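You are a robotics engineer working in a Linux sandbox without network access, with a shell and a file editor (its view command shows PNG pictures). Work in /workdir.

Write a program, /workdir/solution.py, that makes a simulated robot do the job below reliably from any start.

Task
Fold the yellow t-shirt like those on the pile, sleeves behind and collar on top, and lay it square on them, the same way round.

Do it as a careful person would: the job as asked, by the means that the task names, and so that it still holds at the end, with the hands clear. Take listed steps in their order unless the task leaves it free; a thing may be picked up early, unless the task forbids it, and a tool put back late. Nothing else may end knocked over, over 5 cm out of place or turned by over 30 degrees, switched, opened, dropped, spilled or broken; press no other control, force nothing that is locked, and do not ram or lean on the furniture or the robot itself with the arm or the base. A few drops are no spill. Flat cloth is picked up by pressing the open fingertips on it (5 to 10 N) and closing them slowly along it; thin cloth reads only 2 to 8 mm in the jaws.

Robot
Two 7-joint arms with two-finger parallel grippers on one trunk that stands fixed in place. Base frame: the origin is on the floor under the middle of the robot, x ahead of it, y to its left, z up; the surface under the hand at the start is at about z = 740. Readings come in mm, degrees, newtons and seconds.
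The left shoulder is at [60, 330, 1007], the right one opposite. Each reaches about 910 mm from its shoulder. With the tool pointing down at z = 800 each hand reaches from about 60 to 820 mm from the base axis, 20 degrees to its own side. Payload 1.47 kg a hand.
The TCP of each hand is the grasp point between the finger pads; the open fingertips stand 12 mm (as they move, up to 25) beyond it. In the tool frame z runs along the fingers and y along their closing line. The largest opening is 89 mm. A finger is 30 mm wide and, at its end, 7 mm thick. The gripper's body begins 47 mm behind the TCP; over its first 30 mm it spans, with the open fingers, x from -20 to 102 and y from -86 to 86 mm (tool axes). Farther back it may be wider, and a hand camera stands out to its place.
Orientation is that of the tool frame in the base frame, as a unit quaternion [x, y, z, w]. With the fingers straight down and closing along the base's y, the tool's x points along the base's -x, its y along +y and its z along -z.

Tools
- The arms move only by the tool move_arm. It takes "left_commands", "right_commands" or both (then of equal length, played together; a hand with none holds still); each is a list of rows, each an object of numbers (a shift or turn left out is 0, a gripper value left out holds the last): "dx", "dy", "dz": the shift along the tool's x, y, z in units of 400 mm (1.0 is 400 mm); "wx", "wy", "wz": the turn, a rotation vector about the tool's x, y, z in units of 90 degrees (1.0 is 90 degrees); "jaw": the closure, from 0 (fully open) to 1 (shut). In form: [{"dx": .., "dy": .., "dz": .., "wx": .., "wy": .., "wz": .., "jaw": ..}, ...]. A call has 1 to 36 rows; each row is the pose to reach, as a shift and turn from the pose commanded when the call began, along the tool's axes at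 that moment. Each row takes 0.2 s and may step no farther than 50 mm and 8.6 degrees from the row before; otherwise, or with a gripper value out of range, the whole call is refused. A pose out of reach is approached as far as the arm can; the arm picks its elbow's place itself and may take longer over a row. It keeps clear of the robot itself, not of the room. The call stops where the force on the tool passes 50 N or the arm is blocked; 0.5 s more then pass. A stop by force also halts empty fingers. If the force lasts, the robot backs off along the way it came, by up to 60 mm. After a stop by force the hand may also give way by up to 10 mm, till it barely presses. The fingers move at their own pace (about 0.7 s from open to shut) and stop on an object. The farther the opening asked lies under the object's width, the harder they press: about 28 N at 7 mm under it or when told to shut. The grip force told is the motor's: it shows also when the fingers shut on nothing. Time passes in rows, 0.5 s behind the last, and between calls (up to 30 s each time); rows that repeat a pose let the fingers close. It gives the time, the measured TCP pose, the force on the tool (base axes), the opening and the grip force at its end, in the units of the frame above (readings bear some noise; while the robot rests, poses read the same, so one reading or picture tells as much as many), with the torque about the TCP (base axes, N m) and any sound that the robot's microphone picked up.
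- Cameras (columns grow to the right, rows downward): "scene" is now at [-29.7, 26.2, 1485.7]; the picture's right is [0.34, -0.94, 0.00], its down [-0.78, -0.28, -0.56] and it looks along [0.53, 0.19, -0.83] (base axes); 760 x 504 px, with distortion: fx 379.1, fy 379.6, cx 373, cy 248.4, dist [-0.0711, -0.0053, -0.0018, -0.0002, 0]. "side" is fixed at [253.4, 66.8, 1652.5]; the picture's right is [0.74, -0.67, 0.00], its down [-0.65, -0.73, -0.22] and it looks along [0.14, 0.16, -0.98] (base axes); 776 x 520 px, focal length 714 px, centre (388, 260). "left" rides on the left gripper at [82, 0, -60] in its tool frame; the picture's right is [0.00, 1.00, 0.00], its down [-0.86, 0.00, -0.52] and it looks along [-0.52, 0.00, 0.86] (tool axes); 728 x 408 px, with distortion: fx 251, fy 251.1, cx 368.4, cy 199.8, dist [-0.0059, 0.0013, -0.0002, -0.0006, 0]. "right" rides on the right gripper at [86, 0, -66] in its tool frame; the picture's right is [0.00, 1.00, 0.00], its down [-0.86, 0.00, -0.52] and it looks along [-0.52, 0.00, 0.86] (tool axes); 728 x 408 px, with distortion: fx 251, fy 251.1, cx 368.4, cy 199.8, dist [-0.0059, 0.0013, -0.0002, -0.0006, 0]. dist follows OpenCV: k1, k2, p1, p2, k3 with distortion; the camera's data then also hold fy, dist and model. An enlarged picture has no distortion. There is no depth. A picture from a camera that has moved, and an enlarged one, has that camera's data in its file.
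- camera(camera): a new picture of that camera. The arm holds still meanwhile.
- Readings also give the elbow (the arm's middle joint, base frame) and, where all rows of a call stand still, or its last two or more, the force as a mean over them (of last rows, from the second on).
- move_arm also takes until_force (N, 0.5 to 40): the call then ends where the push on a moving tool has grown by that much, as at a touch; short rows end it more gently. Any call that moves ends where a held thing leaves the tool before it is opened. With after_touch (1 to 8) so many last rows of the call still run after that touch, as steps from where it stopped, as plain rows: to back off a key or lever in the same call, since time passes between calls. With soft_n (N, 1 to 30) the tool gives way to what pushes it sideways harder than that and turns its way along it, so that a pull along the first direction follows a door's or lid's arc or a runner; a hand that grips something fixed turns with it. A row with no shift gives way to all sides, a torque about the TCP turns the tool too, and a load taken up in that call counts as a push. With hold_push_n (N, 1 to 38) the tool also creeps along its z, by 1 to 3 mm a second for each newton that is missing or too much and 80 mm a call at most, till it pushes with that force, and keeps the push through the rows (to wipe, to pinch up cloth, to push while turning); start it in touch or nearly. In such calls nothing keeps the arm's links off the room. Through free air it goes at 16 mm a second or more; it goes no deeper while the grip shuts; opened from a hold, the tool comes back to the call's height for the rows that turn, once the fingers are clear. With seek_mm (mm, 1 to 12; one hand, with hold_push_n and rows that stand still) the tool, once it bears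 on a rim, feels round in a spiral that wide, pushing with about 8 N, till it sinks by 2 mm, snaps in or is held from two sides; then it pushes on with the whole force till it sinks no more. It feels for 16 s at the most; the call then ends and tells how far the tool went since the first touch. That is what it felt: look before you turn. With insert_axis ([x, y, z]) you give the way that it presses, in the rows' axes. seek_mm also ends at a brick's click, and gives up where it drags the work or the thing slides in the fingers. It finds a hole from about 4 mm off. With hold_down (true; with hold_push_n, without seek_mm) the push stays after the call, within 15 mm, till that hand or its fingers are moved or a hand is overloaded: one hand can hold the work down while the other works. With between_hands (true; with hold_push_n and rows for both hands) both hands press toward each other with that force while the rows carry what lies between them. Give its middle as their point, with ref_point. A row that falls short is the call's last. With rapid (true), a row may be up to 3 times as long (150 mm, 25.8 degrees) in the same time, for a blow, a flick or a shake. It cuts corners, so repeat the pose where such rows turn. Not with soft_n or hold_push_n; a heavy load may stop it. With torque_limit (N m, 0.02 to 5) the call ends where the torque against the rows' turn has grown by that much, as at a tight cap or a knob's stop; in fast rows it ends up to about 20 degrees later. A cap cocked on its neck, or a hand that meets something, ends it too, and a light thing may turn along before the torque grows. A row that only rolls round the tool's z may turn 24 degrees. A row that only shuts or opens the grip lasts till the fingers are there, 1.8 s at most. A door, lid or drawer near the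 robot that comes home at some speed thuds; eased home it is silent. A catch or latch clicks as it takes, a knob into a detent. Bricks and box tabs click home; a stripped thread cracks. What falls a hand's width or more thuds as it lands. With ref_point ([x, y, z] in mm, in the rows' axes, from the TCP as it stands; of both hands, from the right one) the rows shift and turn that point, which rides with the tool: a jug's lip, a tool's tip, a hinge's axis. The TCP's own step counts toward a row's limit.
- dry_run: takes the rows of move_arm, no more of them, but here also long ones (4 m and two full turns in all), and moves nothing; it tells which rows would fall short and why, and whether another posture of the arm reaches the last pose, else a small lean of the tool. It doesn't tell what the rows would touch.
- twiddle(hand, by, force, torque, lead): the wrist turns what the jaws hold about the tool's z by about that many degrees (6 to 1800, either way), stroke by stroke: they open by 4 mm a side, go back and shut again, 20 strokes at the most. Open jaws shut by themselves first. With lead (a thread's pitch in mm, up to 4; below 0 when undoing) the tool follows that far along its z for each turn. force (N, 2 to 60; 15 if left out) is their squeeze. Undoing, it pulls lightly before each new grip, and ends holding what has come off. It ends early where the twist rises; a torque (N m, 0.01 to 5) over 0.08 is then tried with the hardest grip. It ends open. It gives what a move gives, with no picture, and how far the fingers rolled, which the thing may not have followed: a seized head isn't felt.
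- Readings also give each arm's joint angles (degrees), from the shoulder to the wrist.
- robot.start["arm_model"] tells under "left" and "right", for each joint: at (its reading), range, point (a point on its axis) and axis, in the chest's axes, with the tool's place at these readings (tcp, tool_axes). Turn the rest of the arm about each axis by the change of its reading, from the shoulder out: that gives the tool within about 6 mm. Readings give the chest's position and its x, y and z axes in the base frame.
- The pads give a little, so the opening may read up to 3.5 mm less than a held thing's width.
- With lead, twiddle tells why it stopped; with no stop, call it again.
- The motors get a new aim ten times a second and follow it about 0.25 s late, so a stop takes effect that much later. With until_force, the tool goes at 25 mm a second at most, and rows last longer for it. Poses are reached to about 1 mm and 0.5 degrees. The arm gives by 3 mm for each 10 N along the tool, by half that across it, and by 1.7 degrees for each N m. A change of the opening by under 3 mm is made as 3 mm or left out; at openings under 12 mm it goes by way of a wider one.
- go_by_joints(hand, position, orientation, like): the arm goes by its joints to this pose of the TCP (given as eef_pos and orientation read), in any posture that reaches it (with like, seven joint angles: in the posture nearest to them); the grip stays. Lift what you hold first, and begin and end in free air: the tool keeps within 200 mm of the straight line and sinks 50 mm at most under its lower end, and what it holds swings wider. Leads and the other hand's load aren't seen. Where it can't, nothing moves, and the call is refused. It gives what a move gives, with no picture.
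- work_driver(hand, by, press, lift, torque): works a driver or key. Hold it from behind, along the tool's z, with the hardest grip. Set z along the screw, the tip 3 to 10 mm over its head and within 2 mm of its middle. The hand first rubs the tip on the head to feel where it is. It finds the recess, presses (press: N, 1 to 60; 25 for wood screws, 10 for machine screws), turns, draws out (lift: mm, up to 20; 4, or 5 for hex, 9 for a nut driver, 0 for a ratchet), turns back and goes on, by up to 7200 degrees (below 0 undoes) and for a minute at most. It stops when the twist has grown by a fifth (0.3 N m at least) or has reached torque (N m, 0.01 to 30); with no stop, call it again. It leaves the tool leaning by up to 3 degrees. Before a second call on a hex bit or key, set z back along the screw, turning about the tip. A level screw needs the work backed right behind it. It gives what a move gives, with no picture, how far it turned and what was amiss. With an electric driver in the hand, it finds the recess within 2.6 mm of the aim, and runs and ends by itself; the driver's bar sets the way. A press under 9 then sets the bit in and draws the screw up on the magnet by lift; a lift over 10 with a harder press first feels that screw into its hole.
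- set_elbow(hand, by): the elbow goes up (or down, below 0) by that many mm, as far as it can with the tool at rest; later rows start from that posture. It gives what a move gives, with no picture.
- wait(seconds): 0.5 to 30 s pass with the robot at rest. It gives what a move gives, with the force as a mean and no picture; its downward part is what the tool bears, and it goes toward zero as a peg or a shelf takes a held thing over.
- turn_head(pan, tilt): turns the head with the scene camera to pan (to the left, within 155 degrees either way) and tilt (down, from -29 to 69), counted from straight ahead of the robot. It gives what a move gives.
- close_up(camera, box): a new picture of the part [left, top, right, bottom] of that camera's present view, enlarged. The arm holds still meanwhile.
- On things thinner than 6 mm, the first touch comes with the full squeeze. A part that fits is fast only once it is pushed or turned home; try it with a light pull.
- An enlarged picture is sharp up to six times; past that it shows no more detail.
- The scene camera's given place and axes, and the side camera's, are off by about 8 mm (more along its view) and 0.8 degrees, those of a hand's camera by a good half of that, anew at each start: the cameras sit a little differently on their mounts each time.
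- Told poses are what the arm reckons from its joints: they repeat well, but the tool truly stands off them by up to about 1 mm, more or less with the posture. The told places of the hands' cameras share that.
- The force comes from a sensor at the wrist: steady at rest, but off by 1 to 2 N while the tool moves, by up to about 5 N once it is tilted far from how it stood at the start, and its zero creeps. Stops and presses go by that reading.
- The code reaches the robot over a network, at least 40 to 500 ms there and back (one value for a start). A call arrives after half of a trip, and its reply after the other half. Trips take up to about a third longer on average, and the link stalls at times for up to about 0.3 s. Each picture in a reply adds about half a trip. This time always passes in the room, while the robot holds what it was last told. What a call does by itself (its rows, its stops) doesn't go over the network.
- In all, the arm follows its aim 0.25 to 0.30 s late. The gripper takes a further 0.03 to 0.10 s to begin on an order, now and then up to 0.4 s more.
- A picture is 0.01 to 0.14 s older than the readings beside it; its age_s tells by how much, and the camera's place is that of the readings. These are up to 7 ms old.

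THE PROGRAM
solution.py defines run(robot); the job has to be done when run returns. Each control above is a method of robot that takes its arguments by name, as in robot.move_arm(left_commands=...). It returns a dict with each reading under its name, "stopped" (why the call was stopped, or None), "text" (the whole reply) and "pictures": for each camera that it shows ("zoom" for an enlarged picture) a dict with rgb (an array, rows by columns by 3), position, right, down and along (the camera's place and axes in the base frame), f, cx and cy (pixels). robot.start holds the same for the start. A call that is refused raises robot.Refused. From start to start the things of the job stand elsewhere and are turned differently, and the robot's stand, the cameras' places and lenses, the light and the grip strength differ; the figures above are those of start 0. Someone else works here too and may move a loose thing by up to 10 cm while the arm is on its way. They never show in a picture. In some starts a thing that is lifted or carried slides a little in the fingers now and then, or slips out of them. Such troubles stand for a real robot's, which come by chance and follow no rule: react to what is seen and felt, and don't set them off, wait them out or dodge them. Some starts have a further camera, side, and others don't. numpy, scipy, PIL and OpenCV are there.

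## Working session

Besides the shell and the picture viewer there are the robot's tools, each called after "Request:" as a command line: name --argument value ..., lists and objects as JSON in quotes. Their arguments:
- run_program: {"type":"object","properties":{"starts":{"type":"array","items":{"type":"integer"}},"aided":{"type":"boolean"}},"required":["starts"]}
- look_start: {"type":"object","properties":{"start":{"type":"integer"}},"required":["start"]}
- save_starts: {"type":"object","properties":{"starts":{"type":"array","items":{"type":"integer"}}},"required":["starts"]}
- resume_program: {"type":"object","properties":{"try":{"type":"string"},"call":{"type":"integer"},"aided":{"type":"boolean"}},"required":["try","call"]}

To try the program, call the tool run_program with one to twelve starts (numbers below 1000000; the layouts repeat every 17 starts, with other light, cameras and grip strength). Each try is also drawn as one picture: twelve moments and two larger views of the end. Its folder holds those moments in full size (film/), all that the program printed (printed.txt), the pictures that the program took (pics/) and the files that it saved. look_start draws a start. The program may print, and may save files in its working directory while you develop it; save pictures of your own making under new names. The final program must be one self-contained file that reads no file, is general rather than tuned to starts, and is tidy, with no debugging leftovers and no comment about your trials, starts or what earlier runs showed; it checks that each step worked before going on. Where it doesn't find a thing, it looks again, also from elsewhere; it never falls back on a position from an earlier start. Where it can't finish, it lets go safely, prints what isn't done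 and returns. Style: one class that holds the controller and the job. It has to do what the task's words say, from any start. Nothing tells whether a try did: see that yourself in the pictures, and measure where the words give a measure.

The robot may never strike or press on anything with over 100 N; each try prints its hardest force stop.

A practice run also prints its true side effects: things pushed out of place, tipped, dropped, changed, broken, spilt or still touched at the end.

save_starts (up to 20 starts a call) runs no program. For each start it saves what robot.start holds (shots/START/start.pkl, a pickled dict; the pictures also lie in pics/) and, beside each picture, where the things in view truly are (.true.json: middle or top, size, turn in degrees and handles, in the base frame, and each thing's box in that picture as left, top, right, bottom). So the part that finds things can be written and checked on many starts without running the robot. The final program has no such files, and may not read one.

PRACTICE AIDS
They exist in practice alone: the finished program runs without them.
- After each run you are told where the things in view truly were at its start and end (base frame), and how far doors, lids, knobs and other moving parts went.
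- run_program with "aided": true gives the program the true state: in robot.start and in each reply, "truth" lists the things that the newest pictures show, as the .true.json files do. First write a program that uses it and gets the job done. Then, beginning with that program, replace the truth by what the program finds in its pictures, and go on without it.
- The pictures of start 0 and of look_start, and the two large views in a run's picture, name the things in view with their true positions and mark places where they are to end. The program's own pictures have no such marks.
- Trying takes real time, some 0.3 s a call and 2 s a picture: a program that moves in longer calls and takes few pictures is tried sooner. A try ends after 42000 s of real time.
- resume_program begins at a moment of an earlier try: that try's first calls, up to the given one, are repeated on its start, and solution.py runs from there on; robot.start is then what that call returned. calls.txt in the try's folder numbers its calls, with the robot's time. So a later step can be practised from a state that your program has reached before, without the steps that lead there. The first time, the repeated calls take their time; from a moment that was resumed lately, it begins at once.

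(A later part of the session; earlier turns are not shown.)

```bash
cd /workdir; sed -n 420,900p dev/final_src.py
```

```text
        aim = self.resolved(hand, dict(self.aim[hand], side=0.0, lean=(0, 0)), change)
        tcp, turn, _ = self.pose_for(aim)
        away = azimuth(tcp - SHOULDER[hand])
        like = [-SIDE[hand] * away, 0, 0, 100, 0, 80, -SIDE[hand] * wrap(away - aim["side"])]
        try:
            self.call("go_by_joints", hand=hand, position=tcp.tolist(), orientation=turn.as_quat().tolist(), like=like)
        except self.robot.Refused:
            self.go({"step": 80, hand: aim})
            return
        self.aim[hand] = aim
        if np.linalg.norm(self.state[hand + "_eef_pos"] - tcp) > 8:
            self.take_stock(hand)

    def raised(self, hands, by):
        return {hand: dict(z=self.aim[hand]["z"] + by) for hand in hands}

    def pair(self, middle, width, z, bearing=90, **more):
        """Aims for both hands, with the left one in this direction from the right."""
        return {hand: dict(xy=np.asarray(middle) + SIDE[hand] * width / 2 * direction(bearing), z=z,
                           **{key: value[hand] if isinstance(value, dict) else value for key, value in more.items()})
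                for hand in HANDS}

    def park(self, *first, hands=HANDS):
        """Plays these legs and takes the hands out of the camera's view; one by one, if the arms hinder each other.

        An arm that has gathered a twist is straightened there.
        """
        if not self.go(*first, {"step": 130, **{hand: PARK[hand] for hand in hands}}):
            for hand in [*hands, *hands]:
                if not self.parked(hand):
                    self.go({hand: dict(z=max(self.aim[hand]["z"], 70))}, {"step": 80, hand: PARK[hand]})
        for hand in hands:
            if self.parked(hand) and not -40 < self.state[hand + "_joint angles"][2] < 18:
                self.go_by_joints(hand, **PARK[hand])

    def parked(self, hand):
        return np.linalg.norm(self.aim[hand]["xy"] - PARK[hand]["xy"]) < 30

    # ---- eyes ----

    def picture(self, points=None):
        """A picture of the head's camera, enlarged to these points if any are given."""
        if points is None:
            self.scene = self.call("camera", camera="scene")["pictures"]["scene"]
            return remounted(self.scene, self.mount)
        height, width = self.scene["rgb"].shape[:2]
        pixels = project(remounted(self.scene, self.mount), points).reshape(-1, 2)
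        low = np.clip(np.nanmin(pixels, 0), 0, [width - 60, height - 40])
        high = np.clip(np.nanmax(pixels, 0), low + [60, 40], [width, height])
        box = np.r_[low, high].astype(int).tolist()
        return remounted(self.call("close_up", camera="scene", box=box)["pictures"]["zoom"], self.mount)

    def face(self, pan, tilt):
        self.call("turn_head", pan=float(pan), tilt=float(tilt))
        return self.picture()

    def calibrate(self):
        """Finds how the head's camera sits on its mount, from where it sees the fingertips."""
        sightings = []
        for spots in (((600, 200, 165), (520, -500, 135)), ((520, 50, 185), (680, -400, 135)),
                      ((500, 100, 285), (450, -300, 285))):
            self.go({"step": 120, **{hand: dict(xy=spot[:2], z=spot[2], gap=0) for hand, spot in zip(HANDS, spots)}},
                    {"rows": 1})
            for hand in HANDS:
                tip = self.tip(hand)
                margin = 42 * np.linalg.norm(tip - self.scene["position"]) / self.scene["f"]
                picture = self.picture([tip + sign * margin * (1.5 * self.scene["right"] + self.scene["down"])
                                        for sign in (-1, 1)])
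                pixel, match = find_fingertips(picture, tip, self.turn(hand))
                if match > 0.6:
                    sightings.append((picture, tip, pixel))

        def misfit(error):
            seen = [(project(remounted(picture, error), tip) - pixel) * np.linalg.norm(tip - picture["position"])
                    / picture["f"] / 0.7 for picture, tip, pixel in sightings]
            return np.concatenate(seen + [error / [8, 8, 8, 0.8, 0.8, 0.8]])

        self.mount = least_squares(misfit, np.zeros(6), loss="soft_l1", f_scale=2.0).x

    def find_pile(self, picture, near=None, least=0.52):
        """The pose of the pile's top shirt, or None."""
        eye, top = picture["position"], TABLE + PILE_HEIGHT - 6

        def foot(points):
            return eye[:2] + (points - eye[:2]) * (eye[2] - top) / (eye[2] - TABLE - 10)

        turns = [range(a - 42, a + 43, 6) for a in (0, 90, 180, 270)] if near is None else [near[2] + np.arange(-30, 31, 6)]
        best = None
        for patch in patches(yellow(resample(picture, table_grid(top))), 25000):
            if near is not None and beyond_edge(patch, place(near, [(0, PILE_LENGTH / 2)]))[0] > 60:
                continue
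            for headings in turns:
                pose, share = fit_outline(patch, FOLDED_OUTLINE, headings, near, foot)
                score = share + (10 * min(neckline(picture, pose, top + 4)[0], 0.03) if near is None else 0)
                if share > least and (best is None or score > best[0]):
                    best = score, pose
        return None if best is None else best[1]

    def track_pile(self, picture):
        pile = None if self.on_pile else self.find_pile(picture, self.pile, least=0.7)
        if pile is not None:
            self.pile = pile

    def pile_picture(self):
        corners = place(self.pile, [(across, down) for across in (-200, 200) for down in (-110, 330)])
        return self.picture(at_height(corners, TABLE + PILE_HEIGHT))

    def pile_side(self):
        """How far to the left the pile begins."""
        return place(self.pile, FOLDED_OUTLINE)[:, 1].min()

    def lane(self):
        """The y along which the shirt is laid out, clear of the pile."""
        return min(self.pile_side() - 280, 0)

    def find_front_edge(self, picture):
        """How far ahead the table begins."""
        colours = resample(picture, table_grid(TABLE))[:, (GRID_Y > -250) & (GRID_Y < self.pile[1])]
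        lab = cv2.cvtColor(cv2.GaussianBlur(colours, (0, 0), 0.8), cv2.COLOR_RGB2LAB).astype(float)
        change = np.percentile(np.linalg.norm((lab[6:] - lab[:-6]) * [1, 3, 3], axis=-1), 30, axis=1)
        ahead = GRID_X[3:-3]
        change[ahead > place(self.pile, FOLDED_OUTLINE)[:, 0].min()] = 0
        return ahead[change > 0.5 * change.max()].max() + 2

    def yellow_beside_pile(self, picture, z, margin, pile_height):
        """What shows yellow at this height over the table, but for the pile with a margin round it."""
        grid, eye = table_grid(TABLE + z), picture["position"]
        rim = place(self.pile, [(across * (PILE_HALF_WIDTH + margin), down)
                                for across in (-1, 1) for down in (-COLLAR_ROOM - margin, PILE_LENGTH + margin)])
        rim = np.vstack([eye[:2] + (rim - eye[:2]) * (eye[2] - TABLE - z) / (eye[2] - TABLE - height)
                         for height in (0, pile_height)])
        hidden = np.zeros(grid.shape[:2], np.uint8)
        cv2.fillConvexPoly(hidden, cv2.convexHull(((rim - grid[0, 0, :2]) / CELL)[:, ::-1].astype(np.int32)), 1)
        on_table = (grid[..., 0] > self.front - 40) & (grid[..., 0] < self.front + 700) & (grid[..., 1] < self.pile[1] + 150)
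        return yellow(resample(picture, grid)) & on_table & (hidden == 0)

    def loose_cloth(self, z=4, least=4000):
        picture = self.picture([(x, y, TABLE) for x in (self.front - 40, self.front + 620)
                                for y in (self.lane() - 480, self.pile[1] + 170)])
        self.track_pile(picture)
        return patches(self.yellow_beside_pile(picture, z, 13, PILE_HEIGHT), least)

    def look(self, z=4):
        """The loose shirt as a patch of the table; where it doesn't show, the head looks round."""
        found = self.loose_cloth(z)
        if not found:
            for pan, tilt in HEAD_POSES:
                found = found or patches(self.yellow_beside_pile(self.face(pan, tilt), z, 13, PILE_HEIGHT))
            self.face(*HEAD_POSES[0])
        self.vain_searches = 0 if found else self.vain_searches + 1
        self.require(found, "the loose shirt is not to be seen on the table")
        return found[0]

    def front_neckline(self, pose, z):
        """How far off its place in the pattern the front neckline shows, or None."""
        corners = place(pose, [(across, down) for across in (-130, 130) for down in (-40, 150)])
        strength, shift = neckline(self.picture(at_height(corners, TABLE + z)), pose, TABLE + z)
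        return shift if strength > 0.025 else None

    def takeable(self, cloth, hand):
        """The points of the cloth that lie on the table, in this hand's reach and clear of the pile."""
        across, down = unplace(self.pile, cloth.points).T
        clear = (abs(across) > PILE_HALF_WIDTH + 25) | (abs(down - PILE_LENGTH / 2) > PILE_LENGTH / 2 + 25)
        near = np.linalg.norm(cloth.points - SHOULDER[hand][:2], axis=1) < REACH
        points = cloth.points[clear & near & (cloth.points[:, 0] > self.front + 4)]
        self.require(len(points) > 200, "the shirt lies out of reach")
        return points

    def margins(self, cloth, pose, rows):
        """How far the cloth reaches out on each hand's side within these rows of the pattern."""
        across, down = unplace(pose, cloth.points).T
        across = across[(down > rows[0]) & (down < rows[1])]
        self.require(len(across) > 100, "the shirt has shifted")
        return {hand: np.percentile(-SIDE[hand] * across, 99.7) for hand in HANDS}

    def collar_end(self, cloth, pose):
        """The row of the pattern in which the cloth begins."""
        across, down = unplace(pose, cloth.points).T
        self.require(np.sum(abs(across) < 60) > 100, "the shirt has shifted")
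        return np.percentile(down[abs(across) < 60], 0.3)

    def find_collar(self, cloth, pose):
        """The pose, shifted to where the collar lies now."""
        guess = np.r_[place(pose, (0, self.collar_end(cloth, pose) - 3)), pose[2]]
        return np.r_[fit_outline(cloth, COLLAR_OUTLINE, (), guess)[0][:2], pose[2]]

    def outermost(self, cloth, pose, side, hand, rows, slant=0):
        """The spot for a hand to pinch where the cloth reaches farthest out on one side, within rows of the pattern."""
        points = self.takeable(cloth, hand)
        down = unplace(pose, points)[:, 1]
        points = points[(down > rows[0]) & (down < rows[1])]
        self.require(len(points) > 100, "the shirt has shifted")
        outward = pose[2] - SIDE[side] * (90 + slant)
        reach = points @ direction(outward)
        edge = edge_of(points, points[reach > reach.max() - 14].mean(0), outward)
        self.require(edge is not None, "the shirt's edge is ragged")
        return edge - 7 * direction(outward)

    # ---- handling cloth ----

    def grip_at(self, hand, xy, outward, side=0, tilt=6, slack=40):
        """A grip that closes about along a direction, its outer finger lower and its camera near this side."""
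        tip = np.r_[xy, TABLE + 6]
        choices = sorted((abs(off) + 0.8 * abs(lean) + 0.25 * abs(wrap(outward + off + flip - side)), off, flip, lean)
                         for off in range(-slack, slack + 1, 5) for flip in (90, -90) for lean in range(-20, 51, 5))
        for _, off, flip, lean in choices:
            camera_side = outward + off + flip
            lean = lean * direction(camera_side) - tilt * direction(outward + off)
            stretch, roll = arm_stretch(hand, tip, tool_turn(camera_side, lean))
            if LEAST_STRETCH <= stretch <= MOST_STRETCH and abs(roll) < 140:
                return dict(xy=xy, side=camera_side, lean=lean)
        return dict(xy=xy, side=azimuth(tip - SHOULDER[hand]), lean=(0, 0))

    def pinch(self, grips, gap=26, thickness=6, over=80, push=7, least=FIRM_GRIP):
        """Presses the open fingertips on the cloth and closes them slowly along it; true if every hand holds enough."""
        above = {hand: dict(grip, z=over, gap=gap) for hand, grip in grips.items()}
        self.go({"step": 130, **above}, {"step": 50, **{hand: dict(z=thickness + 3) for hand in grips}})
        if any(np.linalg.norm(self.tip(hand)[:2] - above[hand]["xy"]) > 12 or self.aim[hand]["z"] > thickness + 30
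               for hand in grips):
            return False
        gaps = [gap] * 3 + list(np.linspace(gap, 15, 2 + int((gap - 15) / 7))) + [0] * 3
        self.go(*({hand: dict(xy=self.aim[hand]["xy"] + 0.6 * (-1) ** k * direction(self.aim[hand]["side"]), gap=opening)
                   for hand in grips} for k, opening in enumerate(gaps)), hold_push_n=push)
        if any(self.state[hand + "_gripper_force"] < 15 for hand in grips):
            self.call("wait", seconds=0.5)
        return self.holds(*grips, least=least)

    def letting_go(self, hands, sweep=None):
        """The legs that open the hands, brush the held edge flat and lift clear."""
        legs = [{hand: dict(gap=22, z=self.aim[hand]["z"] + rise) for hand in hands} for rise in (0.7, 1.5)]
        if sweep:
            legs.append({"step": 20, **{hand: dict(xy=self.aim[hand]["xy"] + sweep[hand]) for hand in hands}})
        return legs + [self.raised(hands, 70)]

    def turn_over(self, ends, bow):
        """Carries what the hands hold to these aims, in arcs that rise by this share of their span."""
        spans = {hand: np.linalg.norm(end["xy"] - self.aim[hand]["xy"]) for hand, end in ends.items()}
        count = max(4, int(np.ceil(max(spans.values()) / 28)))
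        legs = [{} for _ in range(count)]
        for hand, end in ends.items():
            start = self.aim[hand]
            end = {"lean": start["lean"] - (start["lean"] @ direction(start["side"])) * direction(start["side"]), **end}
            for share, leg in zip(np.arange(1, count + 1) / count, legs):
                leg[hand] = {key: start[key] + (end[key] - start[key]) * (1 - np.cos(np.pi * share)) / 2 for key in end}
                leg[hand]["z"] = start["z"] + (end["z"] - start["z"]) * share + bow * spans[hand] * np.sin(np.pi * share)
        return self.go(*legs)

    def put_down(self):
        """Lays what the hands still hold on the free part of the table."""
        held = [hand for hand in HANDS if self.holds(hand)]
        free = [hand for hand in HANDS if hand not in held]
        if all(self.aim[hand]["z"] < 35 for hand in held):
            return
        if free:
            self.park(self.raised(free, 40), hands=free)
        middle = np.mean([self.aim[hand]["xy"] for hand in held], 0)
        spots = {hand: self.aim[hand]["xy"] - middle + [max(self.front + 120, 420), self.lane()] for hand in held}
        self.go({"step": 60, **{hand: dict(z=max(self.aim[hand]["z"], 380)) for hand in held}},
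                {"step": 80, **{hand: dict(xy=spots[hand]) for hand in held}},
                {"step": 60, **{hand: dict(xy=spots[hand] + [170, 0], z=30) for hand in held}})
        self.on_pile = False

    def clear_away(self):
        """Leaves the shirt on the table and parks the hands, from wherever the work broke off."""
        for _ in range(2):
            with suppress(*self.troubles):
                self.put_down()
                break
        for _ in range(2):
            with suppress(*self.troubles):
                self.park(*self.letting_go(HANDS))
                break
        for hand in HANDS:
            if not self.parked(hand):
                with suppress(*self.troubles):
                    self.go({hand: dict(z=max(self.aim[hand]["z"], 200), gap=22)})
                    self.go_by_joints(hand, **PARK[hand])

    # ---- spreading ----

    def draw_out(self, hand, xy, way, thickness=12):
        """Takes the shirt by one spot, lets it hang well over the table and lays it out behind the hand."""
        for gap, deeper in ((24, 0), (36, 8), (44, 18)):
            grip = self.grip_at(hand, xy - deeper * direction(way), way + 90, -60 * SIDE[hand], tilt=0, slack=90)
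            if self.pinch({hand: grip}, gap, thickness, over=130):
                break
            self.go(*self.letting_go([hand]))
        else:
            return False
        near = max(self.front + 100, 330)
        far = min(near + 340, 780)
        start, end = np.array([[near, -360], [far, 70]] if hand == "left" else [[near, -10], [far, -440]])
        self.go(self.raised([hand], 90),
                {"step": 100, hand: dict(xy=start, z=530, side=-100 * SIDE[hand], lean=(0, 0))}, {"rows": 1},
                {"step": 60, hand: dict(xy=(start + end) / 2, z=280, side=-115 * SIDE[hand], lean=(0, 0))},
                {"step": 60, hand: dict(xy=end, z=20, side=-125 * SIDE[hand], lean=(0, 0))})
        return self.holds(hand)

    def take_corner(self, hand, cloth, outward):
        """Pinches the corner that lies farthest this way, and deeper in if that misses."""
        for inset in (16, 24, 32):
            xy, way = tip_of(self.takeable(cloth, hand), outward, inset)
            if self.pinch({hand: self.grip_at(hand, xy, way + 90, -90, tilt=0, slack=90)}, thickness=8):
                return
            self.park(*self.letting_go([hand]), hands=[hand])
            cloth = self.look()
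        self.require(False, "the pinches at a corner missed")

    def take_by_two_corners(self, cloth):
        """Draws the shirt out with one hand and takes its far end with the other."""
        middle = cloth.points.mean(0)
        hand = "left" if np.linalg.norm(middle - SHOULDER["left"][:2]) < 700 else "right"
        points = self.takeable(cloth, hand)
        farthest = points[np.argmax(np.linalg.norm(points - middle, axis=1))]
        self.require(self.draw_out(hand, *tip_of(points, unit(farthest - middle), 12)), "the shirt did not come along")
        cloth, held = self.look(), self.tip(hand)[:2]
        farthest = cloth.points[np.argmax(np.linalg.norm(cloth.points - held, axis=1))]
        self.take_corner(OTHER[hand], cloth, unit(farthest - held))

    def hang_and_lay(self, length, free_end, sides, width=None, slant=0):
        """Lets the shirt hang taut from both hands and lays it down away from the robot, drawing it smooth."""
        def at(ahead, z, lean):
            return self.pair(np.array([free_end, self.lane() - slant]) + ahead * direction(slant), apart, z, 90 + slant,
                             side={hand: sides[hand] + slant for hand in HANDS}, lean=-lean * direction(slant))

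        back = max(-75, 215 - free_end)
        lean = max(0, (330 - free_end - back) / 5)
        apart = width or self.width() - 10
        self.go(self.raised(HANDS, 50), {"step": 85, **at(back, length + 25, lean)})
        if width is None and self.holds(*HANDS):
            apart = max(self.width() + 10, 495)
            self.go({"step": 5, **at(back, length + 25, lean)}, until_force=2.0)
        self.require(self.holds(*HANDS), "the shirt slipped out of the fingers")
        apart = self.width() - 4
        self.go({"rows": 2}, {"step": 48, **at(back + 0.42 * (length - back), 0.64 * length, 0)},
                {"step": 48, **at(length - 18, 32, 20)}, at(length, 6, 20))
        self.require(self.holds(*HANDS), "the shirt slipped out of the fingers")

    def free_hem(self):
        """Trades corners till the shirt lies with its hem stretched out free; gives the cloth and the hem's pose."""
        last = None
        for _ in range(7):
            self.hang_and_lay(350, max(self.front + 40, 330), dict.fromkeys(HANDS, -90))
            cloth = self.look()
            held_by_hem = self.width() < 340 and fit_outline(cloth, SHIRT_OUTLINE, range(150, 211, 6))[1] > 0.66
            hem, square = fit_outline(cloth, HEM_OUTLINE, range(-30, 31, 6) if held_by_hem else range(72, 223, 6))
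            if square > 0.78:
                self.go(*self.letting_go(HANDS))
                return cloth, hem
            corner = tip_of(cloth.points, direction(180))[0]
            last = OTHER[last] if last else min(HANDS, key=lambda hand: np.linalg.norm(self.tip(hand)[:2] - corner))
            self.go(*self.letting_go([last]))
            self.take_corner(last, cloth, direction(180))
        self.require(False, "the hem would not come to lie straight")

    def take_hem(self, cloth, hem):
        """Pinches both ends of the hem; where it points at the robot, the left hand takes the far one."""
        for _ in range(3):
            sideways = abs(wrap(hem[2] - 90)) < 45
            signs = sorted((-1, 1), key=lambda sign: -place(hem, (sign, 0))[0 if sideways else 1])
            edges = [edge_of(cloth.points, place(hem, (sign * 143, 60)), hem[2]) for sign in signs]
            if all(edge is not None for edge in edges) and self.pinch(
                    {hand: self.grip_at(hand, edge - 10 * direction(hem[2]), hem[2], 0 if sideways else -90)
                     for hand, edge in zip(HANDS, edges)}, gap=36):
                return
            self.park(*self.letting_go(HANDS))
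            cloth = self.look()
            hem, square = fit_outline(cloth, HEM_OUTLINE, hem[2] + np.arange(-30, 31, 6), near=hem)
            self.require(square > 0.7, "the hem no longer lies straight")
        self.require(False, "the pinches at the hem missed")

    def hem_sides(self):
        """Where the hands' cameras would point if the held hem ran from right to left."""
        return {hand: self.aim[hand]["side"] + 90 - self.bearing() for hand in HANDS}

    def release_hem(self):
        self.park(*self.letting_go(HANDS, dict.fromkeys(HANDS, 30 * direction(self.bearing() - 90))))

    def swap_hands(self, width):
        """Lays the hem down pointing at the robot, so that each hand can take the other's corner."""
        x, sides = max(self.front + 175, 480), self.hem_sides()

        def at(y, z, turn):
            return self.pair((x, y), width, z, 90 + turn, side={hand: sides[hand] + turn for hand in HANDS}, lean=(0, 0))

        self.go(self.raised(HANDS, 50), {"step": 85, **at(-230, LENGTH + 10, 0)}, {"step": 60, **at(-210, 330, 50)},
                {"step": 60, **at(-100, 140, 70)}, {"step": 50, **at(0, 30, 90)}, at(20, 6, 90))
        self.require(self.holds(*HANDS), "the shirt slipped out of the fingers")
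        self.release_hem()
        return self.look(), np.array([x, 35, 90.0])

    def look_at_spread(self, pose):
        """The cloth, its pose, the share of its outline that fits the pattern, and how far its shorter sleeve reaches."""
        cloth = self.look()
        pose, flat = fit_outline(cloth, SHIRT_OUTLINE, range(150, 223, 6), near=pose, spare=13)
        return cloth, pose, flat, min(self.margins(cloth, pose, SLEEVE_ROWS).values())

    def draw_sleeves(self, cloth, pose):
        """Pulls the sleeves gently apart till the shoulders lie taut."""
        spots = {hand: self.outermost(cloth, pose, hand, hand, SLEEVE_ROWS, -10) for hand in HANDS}
        grips = {hand: self.grip_at(hand, spot, pose[2] - SIDE[hand] * 100) for hand, spot in spots.items()}
        if self.pinch(grips, least=LIGHT_GRIP):
            ends = {hand: place(pose, (-SIDE[hand] * 229, max(104, unplace(pose, spot)[1] - 30)))
                    for hand, spot in spots.items()}
            crowding = max(0, ends["left"][1] + 35 - self.pile_side())
            self.go({hand: dict(z=11) for hand in HANDS})
            self.go({"step": 4, **{hand: dict(xy=end - [0, crowding]) for hand, end in ends.items()}}, until_force=1.0)
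        self.park(*self.letting_go(HANDS))

    def spread_out(self, cloth):
        """Gets the shirt to lie flat on its front with its collar to the robot; gives the cloth and its pose."""
        hem, square = fit_outline(cloth, HEM_OUTLINE)
        if square < 0.9 or abs(wrap(hem[2] + 90)) < 45:
            self.take_by_two_corners(cloth)
            cloth, hem = self.free_hem()
        free_end = max(self.front - 22, 295)
        slant = next((slant for slant in (0, 4, 8) if np.linalg.norm(
            [free_end, self.lane()] + LENGTH * direction(slant) - SHOULDER["left"][:2]) < REACH - 15), 12)
        for _ in range(4):
            self.take_hem(cloth, hem)
            width = self.width() + 10
            self.hang_and_lay(LENGTH - 18, free_end, self.hem_sides(), width, slant)
            pose, flat = fit_outline(self.look(), SHIRT_OUTLINE, range(150, 223, 6))
            if flat > 0.6 and self.front_neckline(pose, 4) is not None:
                cloth, hem = self.swap_hands(width)
                continue
            side_known = flat > 0.6
            self.release_hem()
            cloth, pose, flat, sleeves = self.look_at_spread(pose)
            if flat > 0.6 and sleeves < 215:
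                self.draw_sleeves(cloth, pose)
                cloth, pose, flat, sleeves = self.look_at_spread(pose)
            if flat > 0.8 and sleeves > 175 and (side_known or self.front_neckline(pose, 4) is None):
                return cloth, pose
            hem, square = fit_outline(cloth, HEM_OUTLINE, range(-30, 43, 6))
            self.require(square > 0.6 and flat > 0.45, "the shirt would not lie flat")
        self.require(False, "the shirt would not lie flat")

    # ---- folding ----

    def underpass(self, hand, xy, lean):
        """A grip that keeps the wrist low and away from the other arm."""
        side = azimuth(xy - SHOULDER[hand][:2]) + 25 * SIDE[hand]
        corner = np.array([13, -8]) @ direction(lean) if lean else 0
        return dict(xy=xy + corner * direction(side), side=side,
                    lean=lean * direction(side) - 6 * direction(side - 90 * SIDE[hand]))

    def side_move(self, cloth, pose, side, hand, rows):
        """The grip with which a hand takes the hem's corner or the sleeve of one side, and the aim to which it takes it."""
        sign, sleeve = -SIDE[side], rows == SLEEVE_ROWS
        spot = self.outermost(cloth, pose, side, hand, rows if sleeve else (385, 415), -15 if sleeve else 0)
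        across, down = unplace(pose, spot) * [sign, 1]
        if sleeve:
            across, z = 2 * SLEEVE_MIRROR - min(across + 10, 233), 12 if side == "left" else 17
        else:
            across, z = 2 * HEM_MIRROR - max(across, 143), 10
        end = dict(xy=place(pose, (sign * across, down)), z=z)
        if hand == side:
            return self.grip_at(hand, spot, pose[2] + sign * (100 if sleeve else 90), slack=70), end
        leans = UNDERPASS_LEANS[hand]
        return self.underpass(hand, spot, leans[0]), dict(end, **self.underpass(hand, end["xy"], leans[1]))

    def fold_side(self, cloth, pose, side):
        """Turns one side onto the back; its own hand takes the hem's corner, the other one the sleeve under that arm."""
        for attempt in range(5):
            parts = [rows for rows in (HEM_ROWS, SLEEVE_ROWS) if self.margins(cloth, pose, rows)[side] > 125]
            if not parts:
                return cloth, pose
            self.require(attempt < 4, "a side would not stay folded")
            hands = [side, OTHER[side]][:len(parts) if attempt < 2 else 1]
            moves = {hand: self.side_move(cloth, pose, side, hand, rows) for hand, rows in zip(hands, parts)}
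            sweep = None
            if self.pinch({hand: grip for hand, (grip, _) in moves.items()}, over=55, least=LIGHT_GRIP):
                ends = {hand: end for hand, (_, end) in moves.items()}
                if not self.turn_over(ends, 0.3):
                    for hand in reversed(hands):
                        self.turn_over({hand: ends[hand]}, 0.1)
                sweep = dict.fromkeys(hands, 25 * SIDE[side] * direction(pose[2] + 90))
            self.park(*self.letting_go(hands, sweep))
            cloth = self.look(6)
            pose = self.find_collar(cloth, pose)
```

```bash
cd /workdir; sed -n 900,1060p dev/final_src.py; cat dev/addon.py
```

```text
            pose = self.find_collar(cloth, pose)

    def fold_in_half(self, cloth, pose):
        """Brings the hem up to the shoulders."""
        for _ in range(3):
            across, down = unplace(pose, cloth.points).T
            grips = {}
            for hand in HANDS:
                outward = pose[2] - SIDE[hand] * 90
                lane = down[abs(SIDE[hand] * across + 55) < 12]
                self.require(len(lane) > 100, "the shirt has shifted")
                edge = edge_of(cloth.points, place(pose, (0, np.percentile(lane, 99.5) - 20)), outward)
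                self.require(edge is not None, "the shirt's edge is ragged")
                grips[hand] = self.grip_at(hand, edge - 9 * direction(outward), outward, tilt=10, slack=20)
            if self.pinch(grips, gap=34, thickness=12):
                break
            self.park(*self.letting_go(HANDS))
            cloth = self.look(6)
        self.require(self.holds(*HANDS), "the pinches at the hem missed")
        fold, loop = self.collar_end(cloth, pose) + PILE_LENGTH, 80
        ends = {}
        for hand in HANDS:
            across, down = unplace(pose, self.aim[hand]["xy"])
            ends[hand] = dict(xy=place(pose, (across + 4 * np.sign(across), 2 * fold - down + loop)), z=28)
        self.require(self.turn_over(ends, 0.38) and self.holds(*HANDS), "the hem slipped out of the fingers")
        self.park(*self.letting_go(HANDS))

    # ---- stacking ----

    def take_fold(self, pose):
        """Pinches the folded shirt at both ends of its fold; gives its length, and how far its collar lies to the left."""
        gap, outward = 44, pose[2] + 180
        leans = splayed(-12 * direction(outward), pose[2] - 90)
        for _ in range(3):
            cloth = self.look(14)
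            across, down = unplace(pose, cloth.points).T
            middle = np.percentile(across[down > down.max() - 50], [0.5, 99.5]).mean()
            edges = {hand: edge_of(cloth.points, place(pose, (middle - SIDE[hand] * 69, 100)), outward) for hand in HANDS}
            self.require(all(edge is not None for edge in edges.values()), "the folded shirt is too narrow")
            centre = (edges["left"] + edges["right"]) / 2
            length = unplace(pose, centre)[1] - self.collar_end(cloth, pose)
            aside = (self.find_collar(cloth, pose)[:2] - centre) @ unit(edges["left"] - edges["right"])
            self.want(199 < length < 229 and 165 < np.ptp(np.percentile(across, [0.2, 99.8])) < 219 and abs(aside) < 28,
                      "the folded shirt is not of the pile's shape")
            if self.pinch({hand: dict(xy=edge - (gap / 2 - 9) * direction(outward), side=pose[2] - 90, lean=leans[hand])
                           for hand, edge in edges.items()}, gap, thickness=20, push=8, least=4.2):
                return length, aside
            self.park(*self.letting_go(HANDS))
        self.require(False, "the pinches at the fold missed")

    def over_pile(self, target, ahead, width, z, lean):
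        """A leg that takes both hands over the pile, ahead of the pose of the shirt's fold, their fingers leaning ahead."""
        way, left = direction(target[2]), target[2] + 90
        return {"step": 32, **self.pair(target[:2] + ahead * way, width, PILE_HEIGHT + z, left,
                                        lean=splayed(lean * way, left), side=left)}

    def stack(self, pose):
        """Lets the folded shirt hang from its fold and lays it on the pile, collar end first and front up."""
        length, aside = self.take_fold(pose)
        width, bearing = self.width() + 9, self.bearing()
        start = (self.aim["left"]["xy"] + self.aim["right"]["xy"]) / 2
        hanging, toward = length - 5, direction(pose[2])
        upright = splayed((0, 0), bearing)
        self.go({"step": 35, **self.pair(start + 0.3 * hanging * toward, width, 0.55 * hanging, bearing)},
                *({"step": 35, **self.pair(start + 0.75 * hanging * toward, width, z, bearing, lean=upright)}
                  for z in (hanging, hanging + PILE_HEIGHT + 25)))
        self.require(self.holds(*HANDS), "the folded shirt slipped out of the fingers")
        self.track_pile(self.pile_picture())
        end = 90 + length / 2
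        target = np.r_[place(self.pile, (0, end)), self.pile[2] - 2 - 0.13 * np.clip(aside, -25, 25)]
        self.on_pile = True
        arrived = self.go(self.over_pile(target, end + 32, width, hanging + 25, 0), {"rows": 8})
        self.require(self.holds(*HANDS), "the folded shirt slipped out of the fingers")
        self.require(arrived, "the hands did not get over the pile")
        self.go(*(self.over_pile(target, ahead, width, z, lean) for ahead, z, lean in
                  ((end + 32, hanging - 18, 0), (0.57 * hanging, 0.66 * hanging, 7), (16, 40, 18), (0, 12, 18))))
        self.park(*self.letting_go(HANDS, dict.fromkeys(HANDS, -16 * direction(target[2]))))

    def overhang(self, picture, margin):
        """The points of cloth that stick out from the stack, in the pile's pattern."""
        found = patches(self.yellow_beside_pile(picture, STACK_HEIGHT - 7, margin, STACK_HEIGHT), 40)
        return unplace(self.pile, np.vstack([np.empty((0, 2))] + [patch.points for patch in found]))

    def check_stack(self):
        """Looks that the shirt lies square on the pile; the left hand's camera sees the side that the head can't."""
        self.want(len(self.overhang(self.pile_picture(), 12)) * CELL ** 2 < 150, "the shirt sticks out over the pile")
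        shift = self.front_neckline(self.pile, STACK_HEIGHT + 4)
        self.want(shift is not None and abs(shift[0]) <= 22 and abs(shift[1]) <= 18, "the collar is not in its place on top")
        left = self.pile[2] + 90
        self.go({"step": 130, "left": dict(xy=place(self.pile, (50, PILE_LENGTH / 2)), z=200, side=left,
                                           lean=12 * direction(left))}, {"rows": 1})
        beyond = self.overhang(self.call("camera", camera="left")["pictures"]["left"], 17)
        self.park(hands=["left"])
        self.want(np.sum(beyond[:, 0] > PILE_HALF_WIDTH) * CELL ** 2 < 60, "the shirt sticks out at the pile's left side")

    def take_off_pile(self):
        """Brings a badly laid shirt back onto the table."""
        for down in (170, 90):
            if self.loose_cloth(least=15000):
                self.on_pile = False
                return
            self.draw_out("left", place(self.pile, (0, down)), 0, STACK_HEIGHT - 6)
            self.park(*self.letting_go(["left"]))

    # ---- the job ----

    def get_ready(self):
        """Checks the camera, and finds the pile and the table's edge."""
        self.go_by_joints("right", xy=(480, -480), z=135)
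        self.go_by_joints("left", xy=(600, 200), z=165)
        self.mount = np.zeros(6)
        self.face(*HEAD_POSES[0])
        self.calibrate()
        self.park()
        picture = self.picture()
        self.pile = self.find_pile(picture)
        for pan, tilt in HEAD_POSES[1:]:
            if self.pile is None:
                self.pile = self.find_pile(self.face(pan, tilt))
                picture = self.face(*HEAD_POSES[0])
        self.require(self.pile is not None, "the pile is not to be seen")
        self.front = self.find_front_edge(picture)

    def attempt(self):
        self.flaws = []
        if self.front is None:
            self.get_ready()
        if self.on_pile:
            self.take_off_pile()
        cloth = self.look()
        self.on_pile = False
        cloth, pose = self.spread_out(cloth)
        collar = pose
        for side in HANDS:
            cloth, collar = self.fold_side(cloth, collar, side)
        self.fold_in_half(cloth, pose)
        self.stack(pose)
        self.check_stack()

    def work(self):
        for _ in range(MOST_ATTEMPTS):
            try:
                self.attempt()
            except self.troubles as trouble:
                print(f"At {self.state['t']:.0f} s the work broke off: {trouble}.")
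                self.clear_away()
                if self.state["t"] > TIME_FOR_ATTEMPTS or self.vain_searches > 2:
                    break
            else:
                print("The shirt lies folded on the pile" + "".join(f"; not done: {flaw}" for flaw in self.flaws) + ".")
                return
        print("Not done: the shirt is not folded and laid on the pile.")


def run(robot):
    ShirtFolder(robot).work()


import pickle, sys, time, traceback
np.set_printoptions(precision=1, suppress=True, linewidth=200)
def log(*a):
    with open('log.txt','a') as f: f.write(' '.join(str(x) for x in a)+'\n')
def caller(*skip):
    f=sys._getframe(2)
    while f.f_code.co_name in skip: f=f.f_back
    return f
class Logged(ShirtFolder):
    n=0; k=0; t0=None
    def call(s,control,**kw):
        t0=time.time(); s.t0=s.t0 or t0; s.n+=1; truth=s.state.get('truth'); who=caller('go','park','picture','pile_picture','go_by_joints').f_code.co_name
        try: r=super().call(control,**kw)
        except s.robot.Refused as e: log(f'#{s.n} {control} REFUSED {e}'); raise
        if not r.get('truth'): s.state['truth']=truth
        if control in('close_up','camera'):
            if s.front is not None:
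                p=r['pictures'].get('zoom') or r['pictures'][kw['camera']]; who=caller('picture','pile_picture','look','loose_cloth').f_code.co_name
                name={'attempt':'heap','take_by_two_corners':'rope','look_at_spread':'flat','fold_side':'sides','take_fold':'half','stack':'pile','front_neckline':'neck','spread_out':'laid','free_hem':'laid','take_off_pile':'off','check_stack':'placed' if kw['camera']=='scene' else 'over'}.get(who,who)
                s.k+=1; pickle.dump((remounted(p,s.mount) if kw['camera']=='scene' else p,s.state.get('truth'),{k:v for k,v in s.state.items() if k not in('pictures','arm_model','truth')}),open(f'v{s.k:02d}_{name}.pkl','wb')); log('   view',s.k,name)
            return r
        extra=[l[:230] for l in r['text'].split('\n') if l and not l.startswith(('t:','left_','right_','chest','head','left joints','right joints','taken')) and l!=r.get('stopped')]
        log(f'#{s.n} {who} {control} rows {max(len(kw.get(h+"_commands",[])) for h in HANDS)} wall {time.time()-t0:.0f}/{time.time()-s.t0:.0f} t={r.get("t")}',*(['STOP',str(r['stopped'])[:200]] if r.get('stopped') else []),*extra)
        for h in HANDS:
            if h+'_commands' in kw or kw.get('hand')==h:
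                log('     ',h[0],s.tip(h)-[0,0,740],'F',r[h+'_force'],'gap',r[h+'_finger_gap'],r[h+'_gripper_force'],'q',np.round(r[h+'_joint angles']).astype(int).tolist())
        return r
    def go(s,*a,**k):
        ok=super().go(*a,**k)
        if not ok and not k: log('   NOT THERE',caller('park').f_code.co_name)
        return ok
    def get_ready(s): super().get_ready(); log('   ready',s.mount.round(2),s.pile.round(1),s.front,s.lane())
    def track_pile(s,p): super().track_pile(p); log('   pile',s.pile)
    def look_at_spread(s,pose):
        r=super().look_at_spread(pose); log('   flat',r[1].round(),round(r[2],2),{h:round(v) for h,v in s.margins(r[0],r[1],SLEEVE_ROWS).items()}); return r
    def find_collar(s,cloth,pose):
        now=super().find_collar(cloth,pose)
        if caller().f_code.co_name=='fold_side': log('   collar',unplace(pose,now[:2]).round(),[[round(v) for v in s.margins(cloth,now,rows).values()] for rows in ((50,150),(150,300),(300,420))])
        return now
    def front_neckline(s,pose,z):
        r=super().front_neckline(pose,z); log('   check neck' if z>20 else '   neckline',r); return r
    def overhang(s,p,m):
        r=super().overhang(p,m); log('   overhang',len(r)*4,int(np.sum(r[:,0]>90))*4); return r
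    def want(s,c,flaw):
        v=caller().f_locals
        if 'length' in v: log('   length',round(v['length']),np.percentile(v['across'],[.2,99.8]).round(),'aside',round(v['aside']))
        super().want(c,flaw)
    def attempt(s):
        try: super().attempt()
        except Exception as e:
            log('   TROUBLE',e if isinstance(e,RuntimeError) else traceback.format_exc()); raise


def run(robot):
    Logged(robot).work()
```

```bash
cd /workdir; ls runs | tail -40; ls runs/022_start120 runs/022_start130; cat runs/022_start120/printed.txt | cut -c1-220 | head -80
```

```text
019_start79
019_start81
019_start82
019_start84
020_start101
020_start85
020_start86
020_start87
020_start89
020_start90
020_start92
020_start93
020_start95
020_start96
020_start97
020_start99
021_start102
021_start103
021_start105
021_start106
021_start108
021_start110
021_start111
021_start112
021_start113
021_start115
021_start116
021_start118
022_start119
022_start120
022_start121
022_start123
022_start124
022_start126
022_start127
022_start129
022_start130
022_start131
022_start133
022_start135
runs/022_start120:
calls.txt
film
film.png
log.txt
pics
printed.txt
solution.py
v01_heap.pkl
v02_rope.pkl
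v03_laid.pkl
v04_laid.pkl
v05_neck.pkl
v06_flat.pkl
v07_flat.pkl
v08_sides.pkl
v09_sides.pkl
v10_half.pkl
v11_pile.pkl
v12_heap.pkl
v13_rope.pkl
v14_laid.pkl
v15_laid.pkl
v16_laid.pkl
v17_laid.pkl
v18_laid.pkl
v19_neck.pkl
v20_flat.pkl
v21_flat.pkl
v22_sides.pkl
v23_sides.pkl
v24_half.pkl
v25_pile.pkl
v26_heap.pkl
v27_rope.pkl
v28_laid.pkl
v29_laid.pkl
v30_laid.pkl
v31_neck.pkl
v32_flat.pkl
v33_flat.pkl
v34_sides.pkl
v35_sides.pkl
v36_half.pkl
v37_pile.pkl
v38_heap.pkl
v39_face.pkl
v40_face.pkl
v41_face.pkl
v42_face.pkl
v43_face.pkl
v44_heap.pkl
v45_face.pkl
v46_face.pkl
v47_face.pkl
v48_face.pkl
v49_face.pkl
v50_heap.pkl
v51_face.pkl
v52_face.pkl
v53_face.pkl
v54_face.pkl
v55_face.pkl

runs/022_start130:
calls.txt
film
film.png
log.txt
pics
printed.txt
solution.py
v01_heap.pkl
v02_rope.pkl
v03_laid.pkl
v04_laid.pkl
v05_neck.pkl
v06_flat.pkl
v07_flat.pkl
v08_sides.pkl
v09_sides.pkl
v10_half.pkl
v11_pile.pkl
v12_placed.pkl
v13_neck.pkl
v14_over.pkl
v15_off.pkl
v16_off.pkl
v17_heap.pkl
v18_rope.pkl
v19_take_corner.pkl
v20_laid.pkl
v21_laid.pkl
v22_take_corner.pkl
v23_take_corner.pkl
v24_laid.pkl
v25_laid.pkl
v26_laid.pkl
v27_laid.pkl
v28_take_corner.pkl
v29_laid.pkl
v30_heap.pkl
v31_rope.pkl
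v32_laid.pkl
v33_laid.pkl
v34_take_corner.pkl
v35_heap.pkl
v36_heap.pkl
v37_rope.pkl
v38_laid.pkl
v39_laid.pkl
v40_take_corner.pkl
v41_take_corner.pkl
v42_laid.pkl
v43_laid.pkl
v44_laid.pkl
v45_take_corner.pkl
v46_laid.pkl
v47_laid.pkl
v48_heap.pkl
v49_rope.pkl
v50_laid.pkl
v51_laid.pkl
v52_laid.pkl
v53_laid.pkl
v54_laid.pkl
v55_laid.pkl
At 132 s the work broke off: the hands did not get over the pile.
At 302 s the work broke off: the hands did not get over the pile.
At 437 s the work broke off: the hands did not get over the pile.
At 452 s the work broke off: the loose shirt is not to be seen on the table.
At 462 s the work broke off: the loose shirt is not to be seen on the table.
At 471 s the work broke off: the loose shirt is not to be seen on the table.
Not done: the shirt is not folded and laid on the pile.
```

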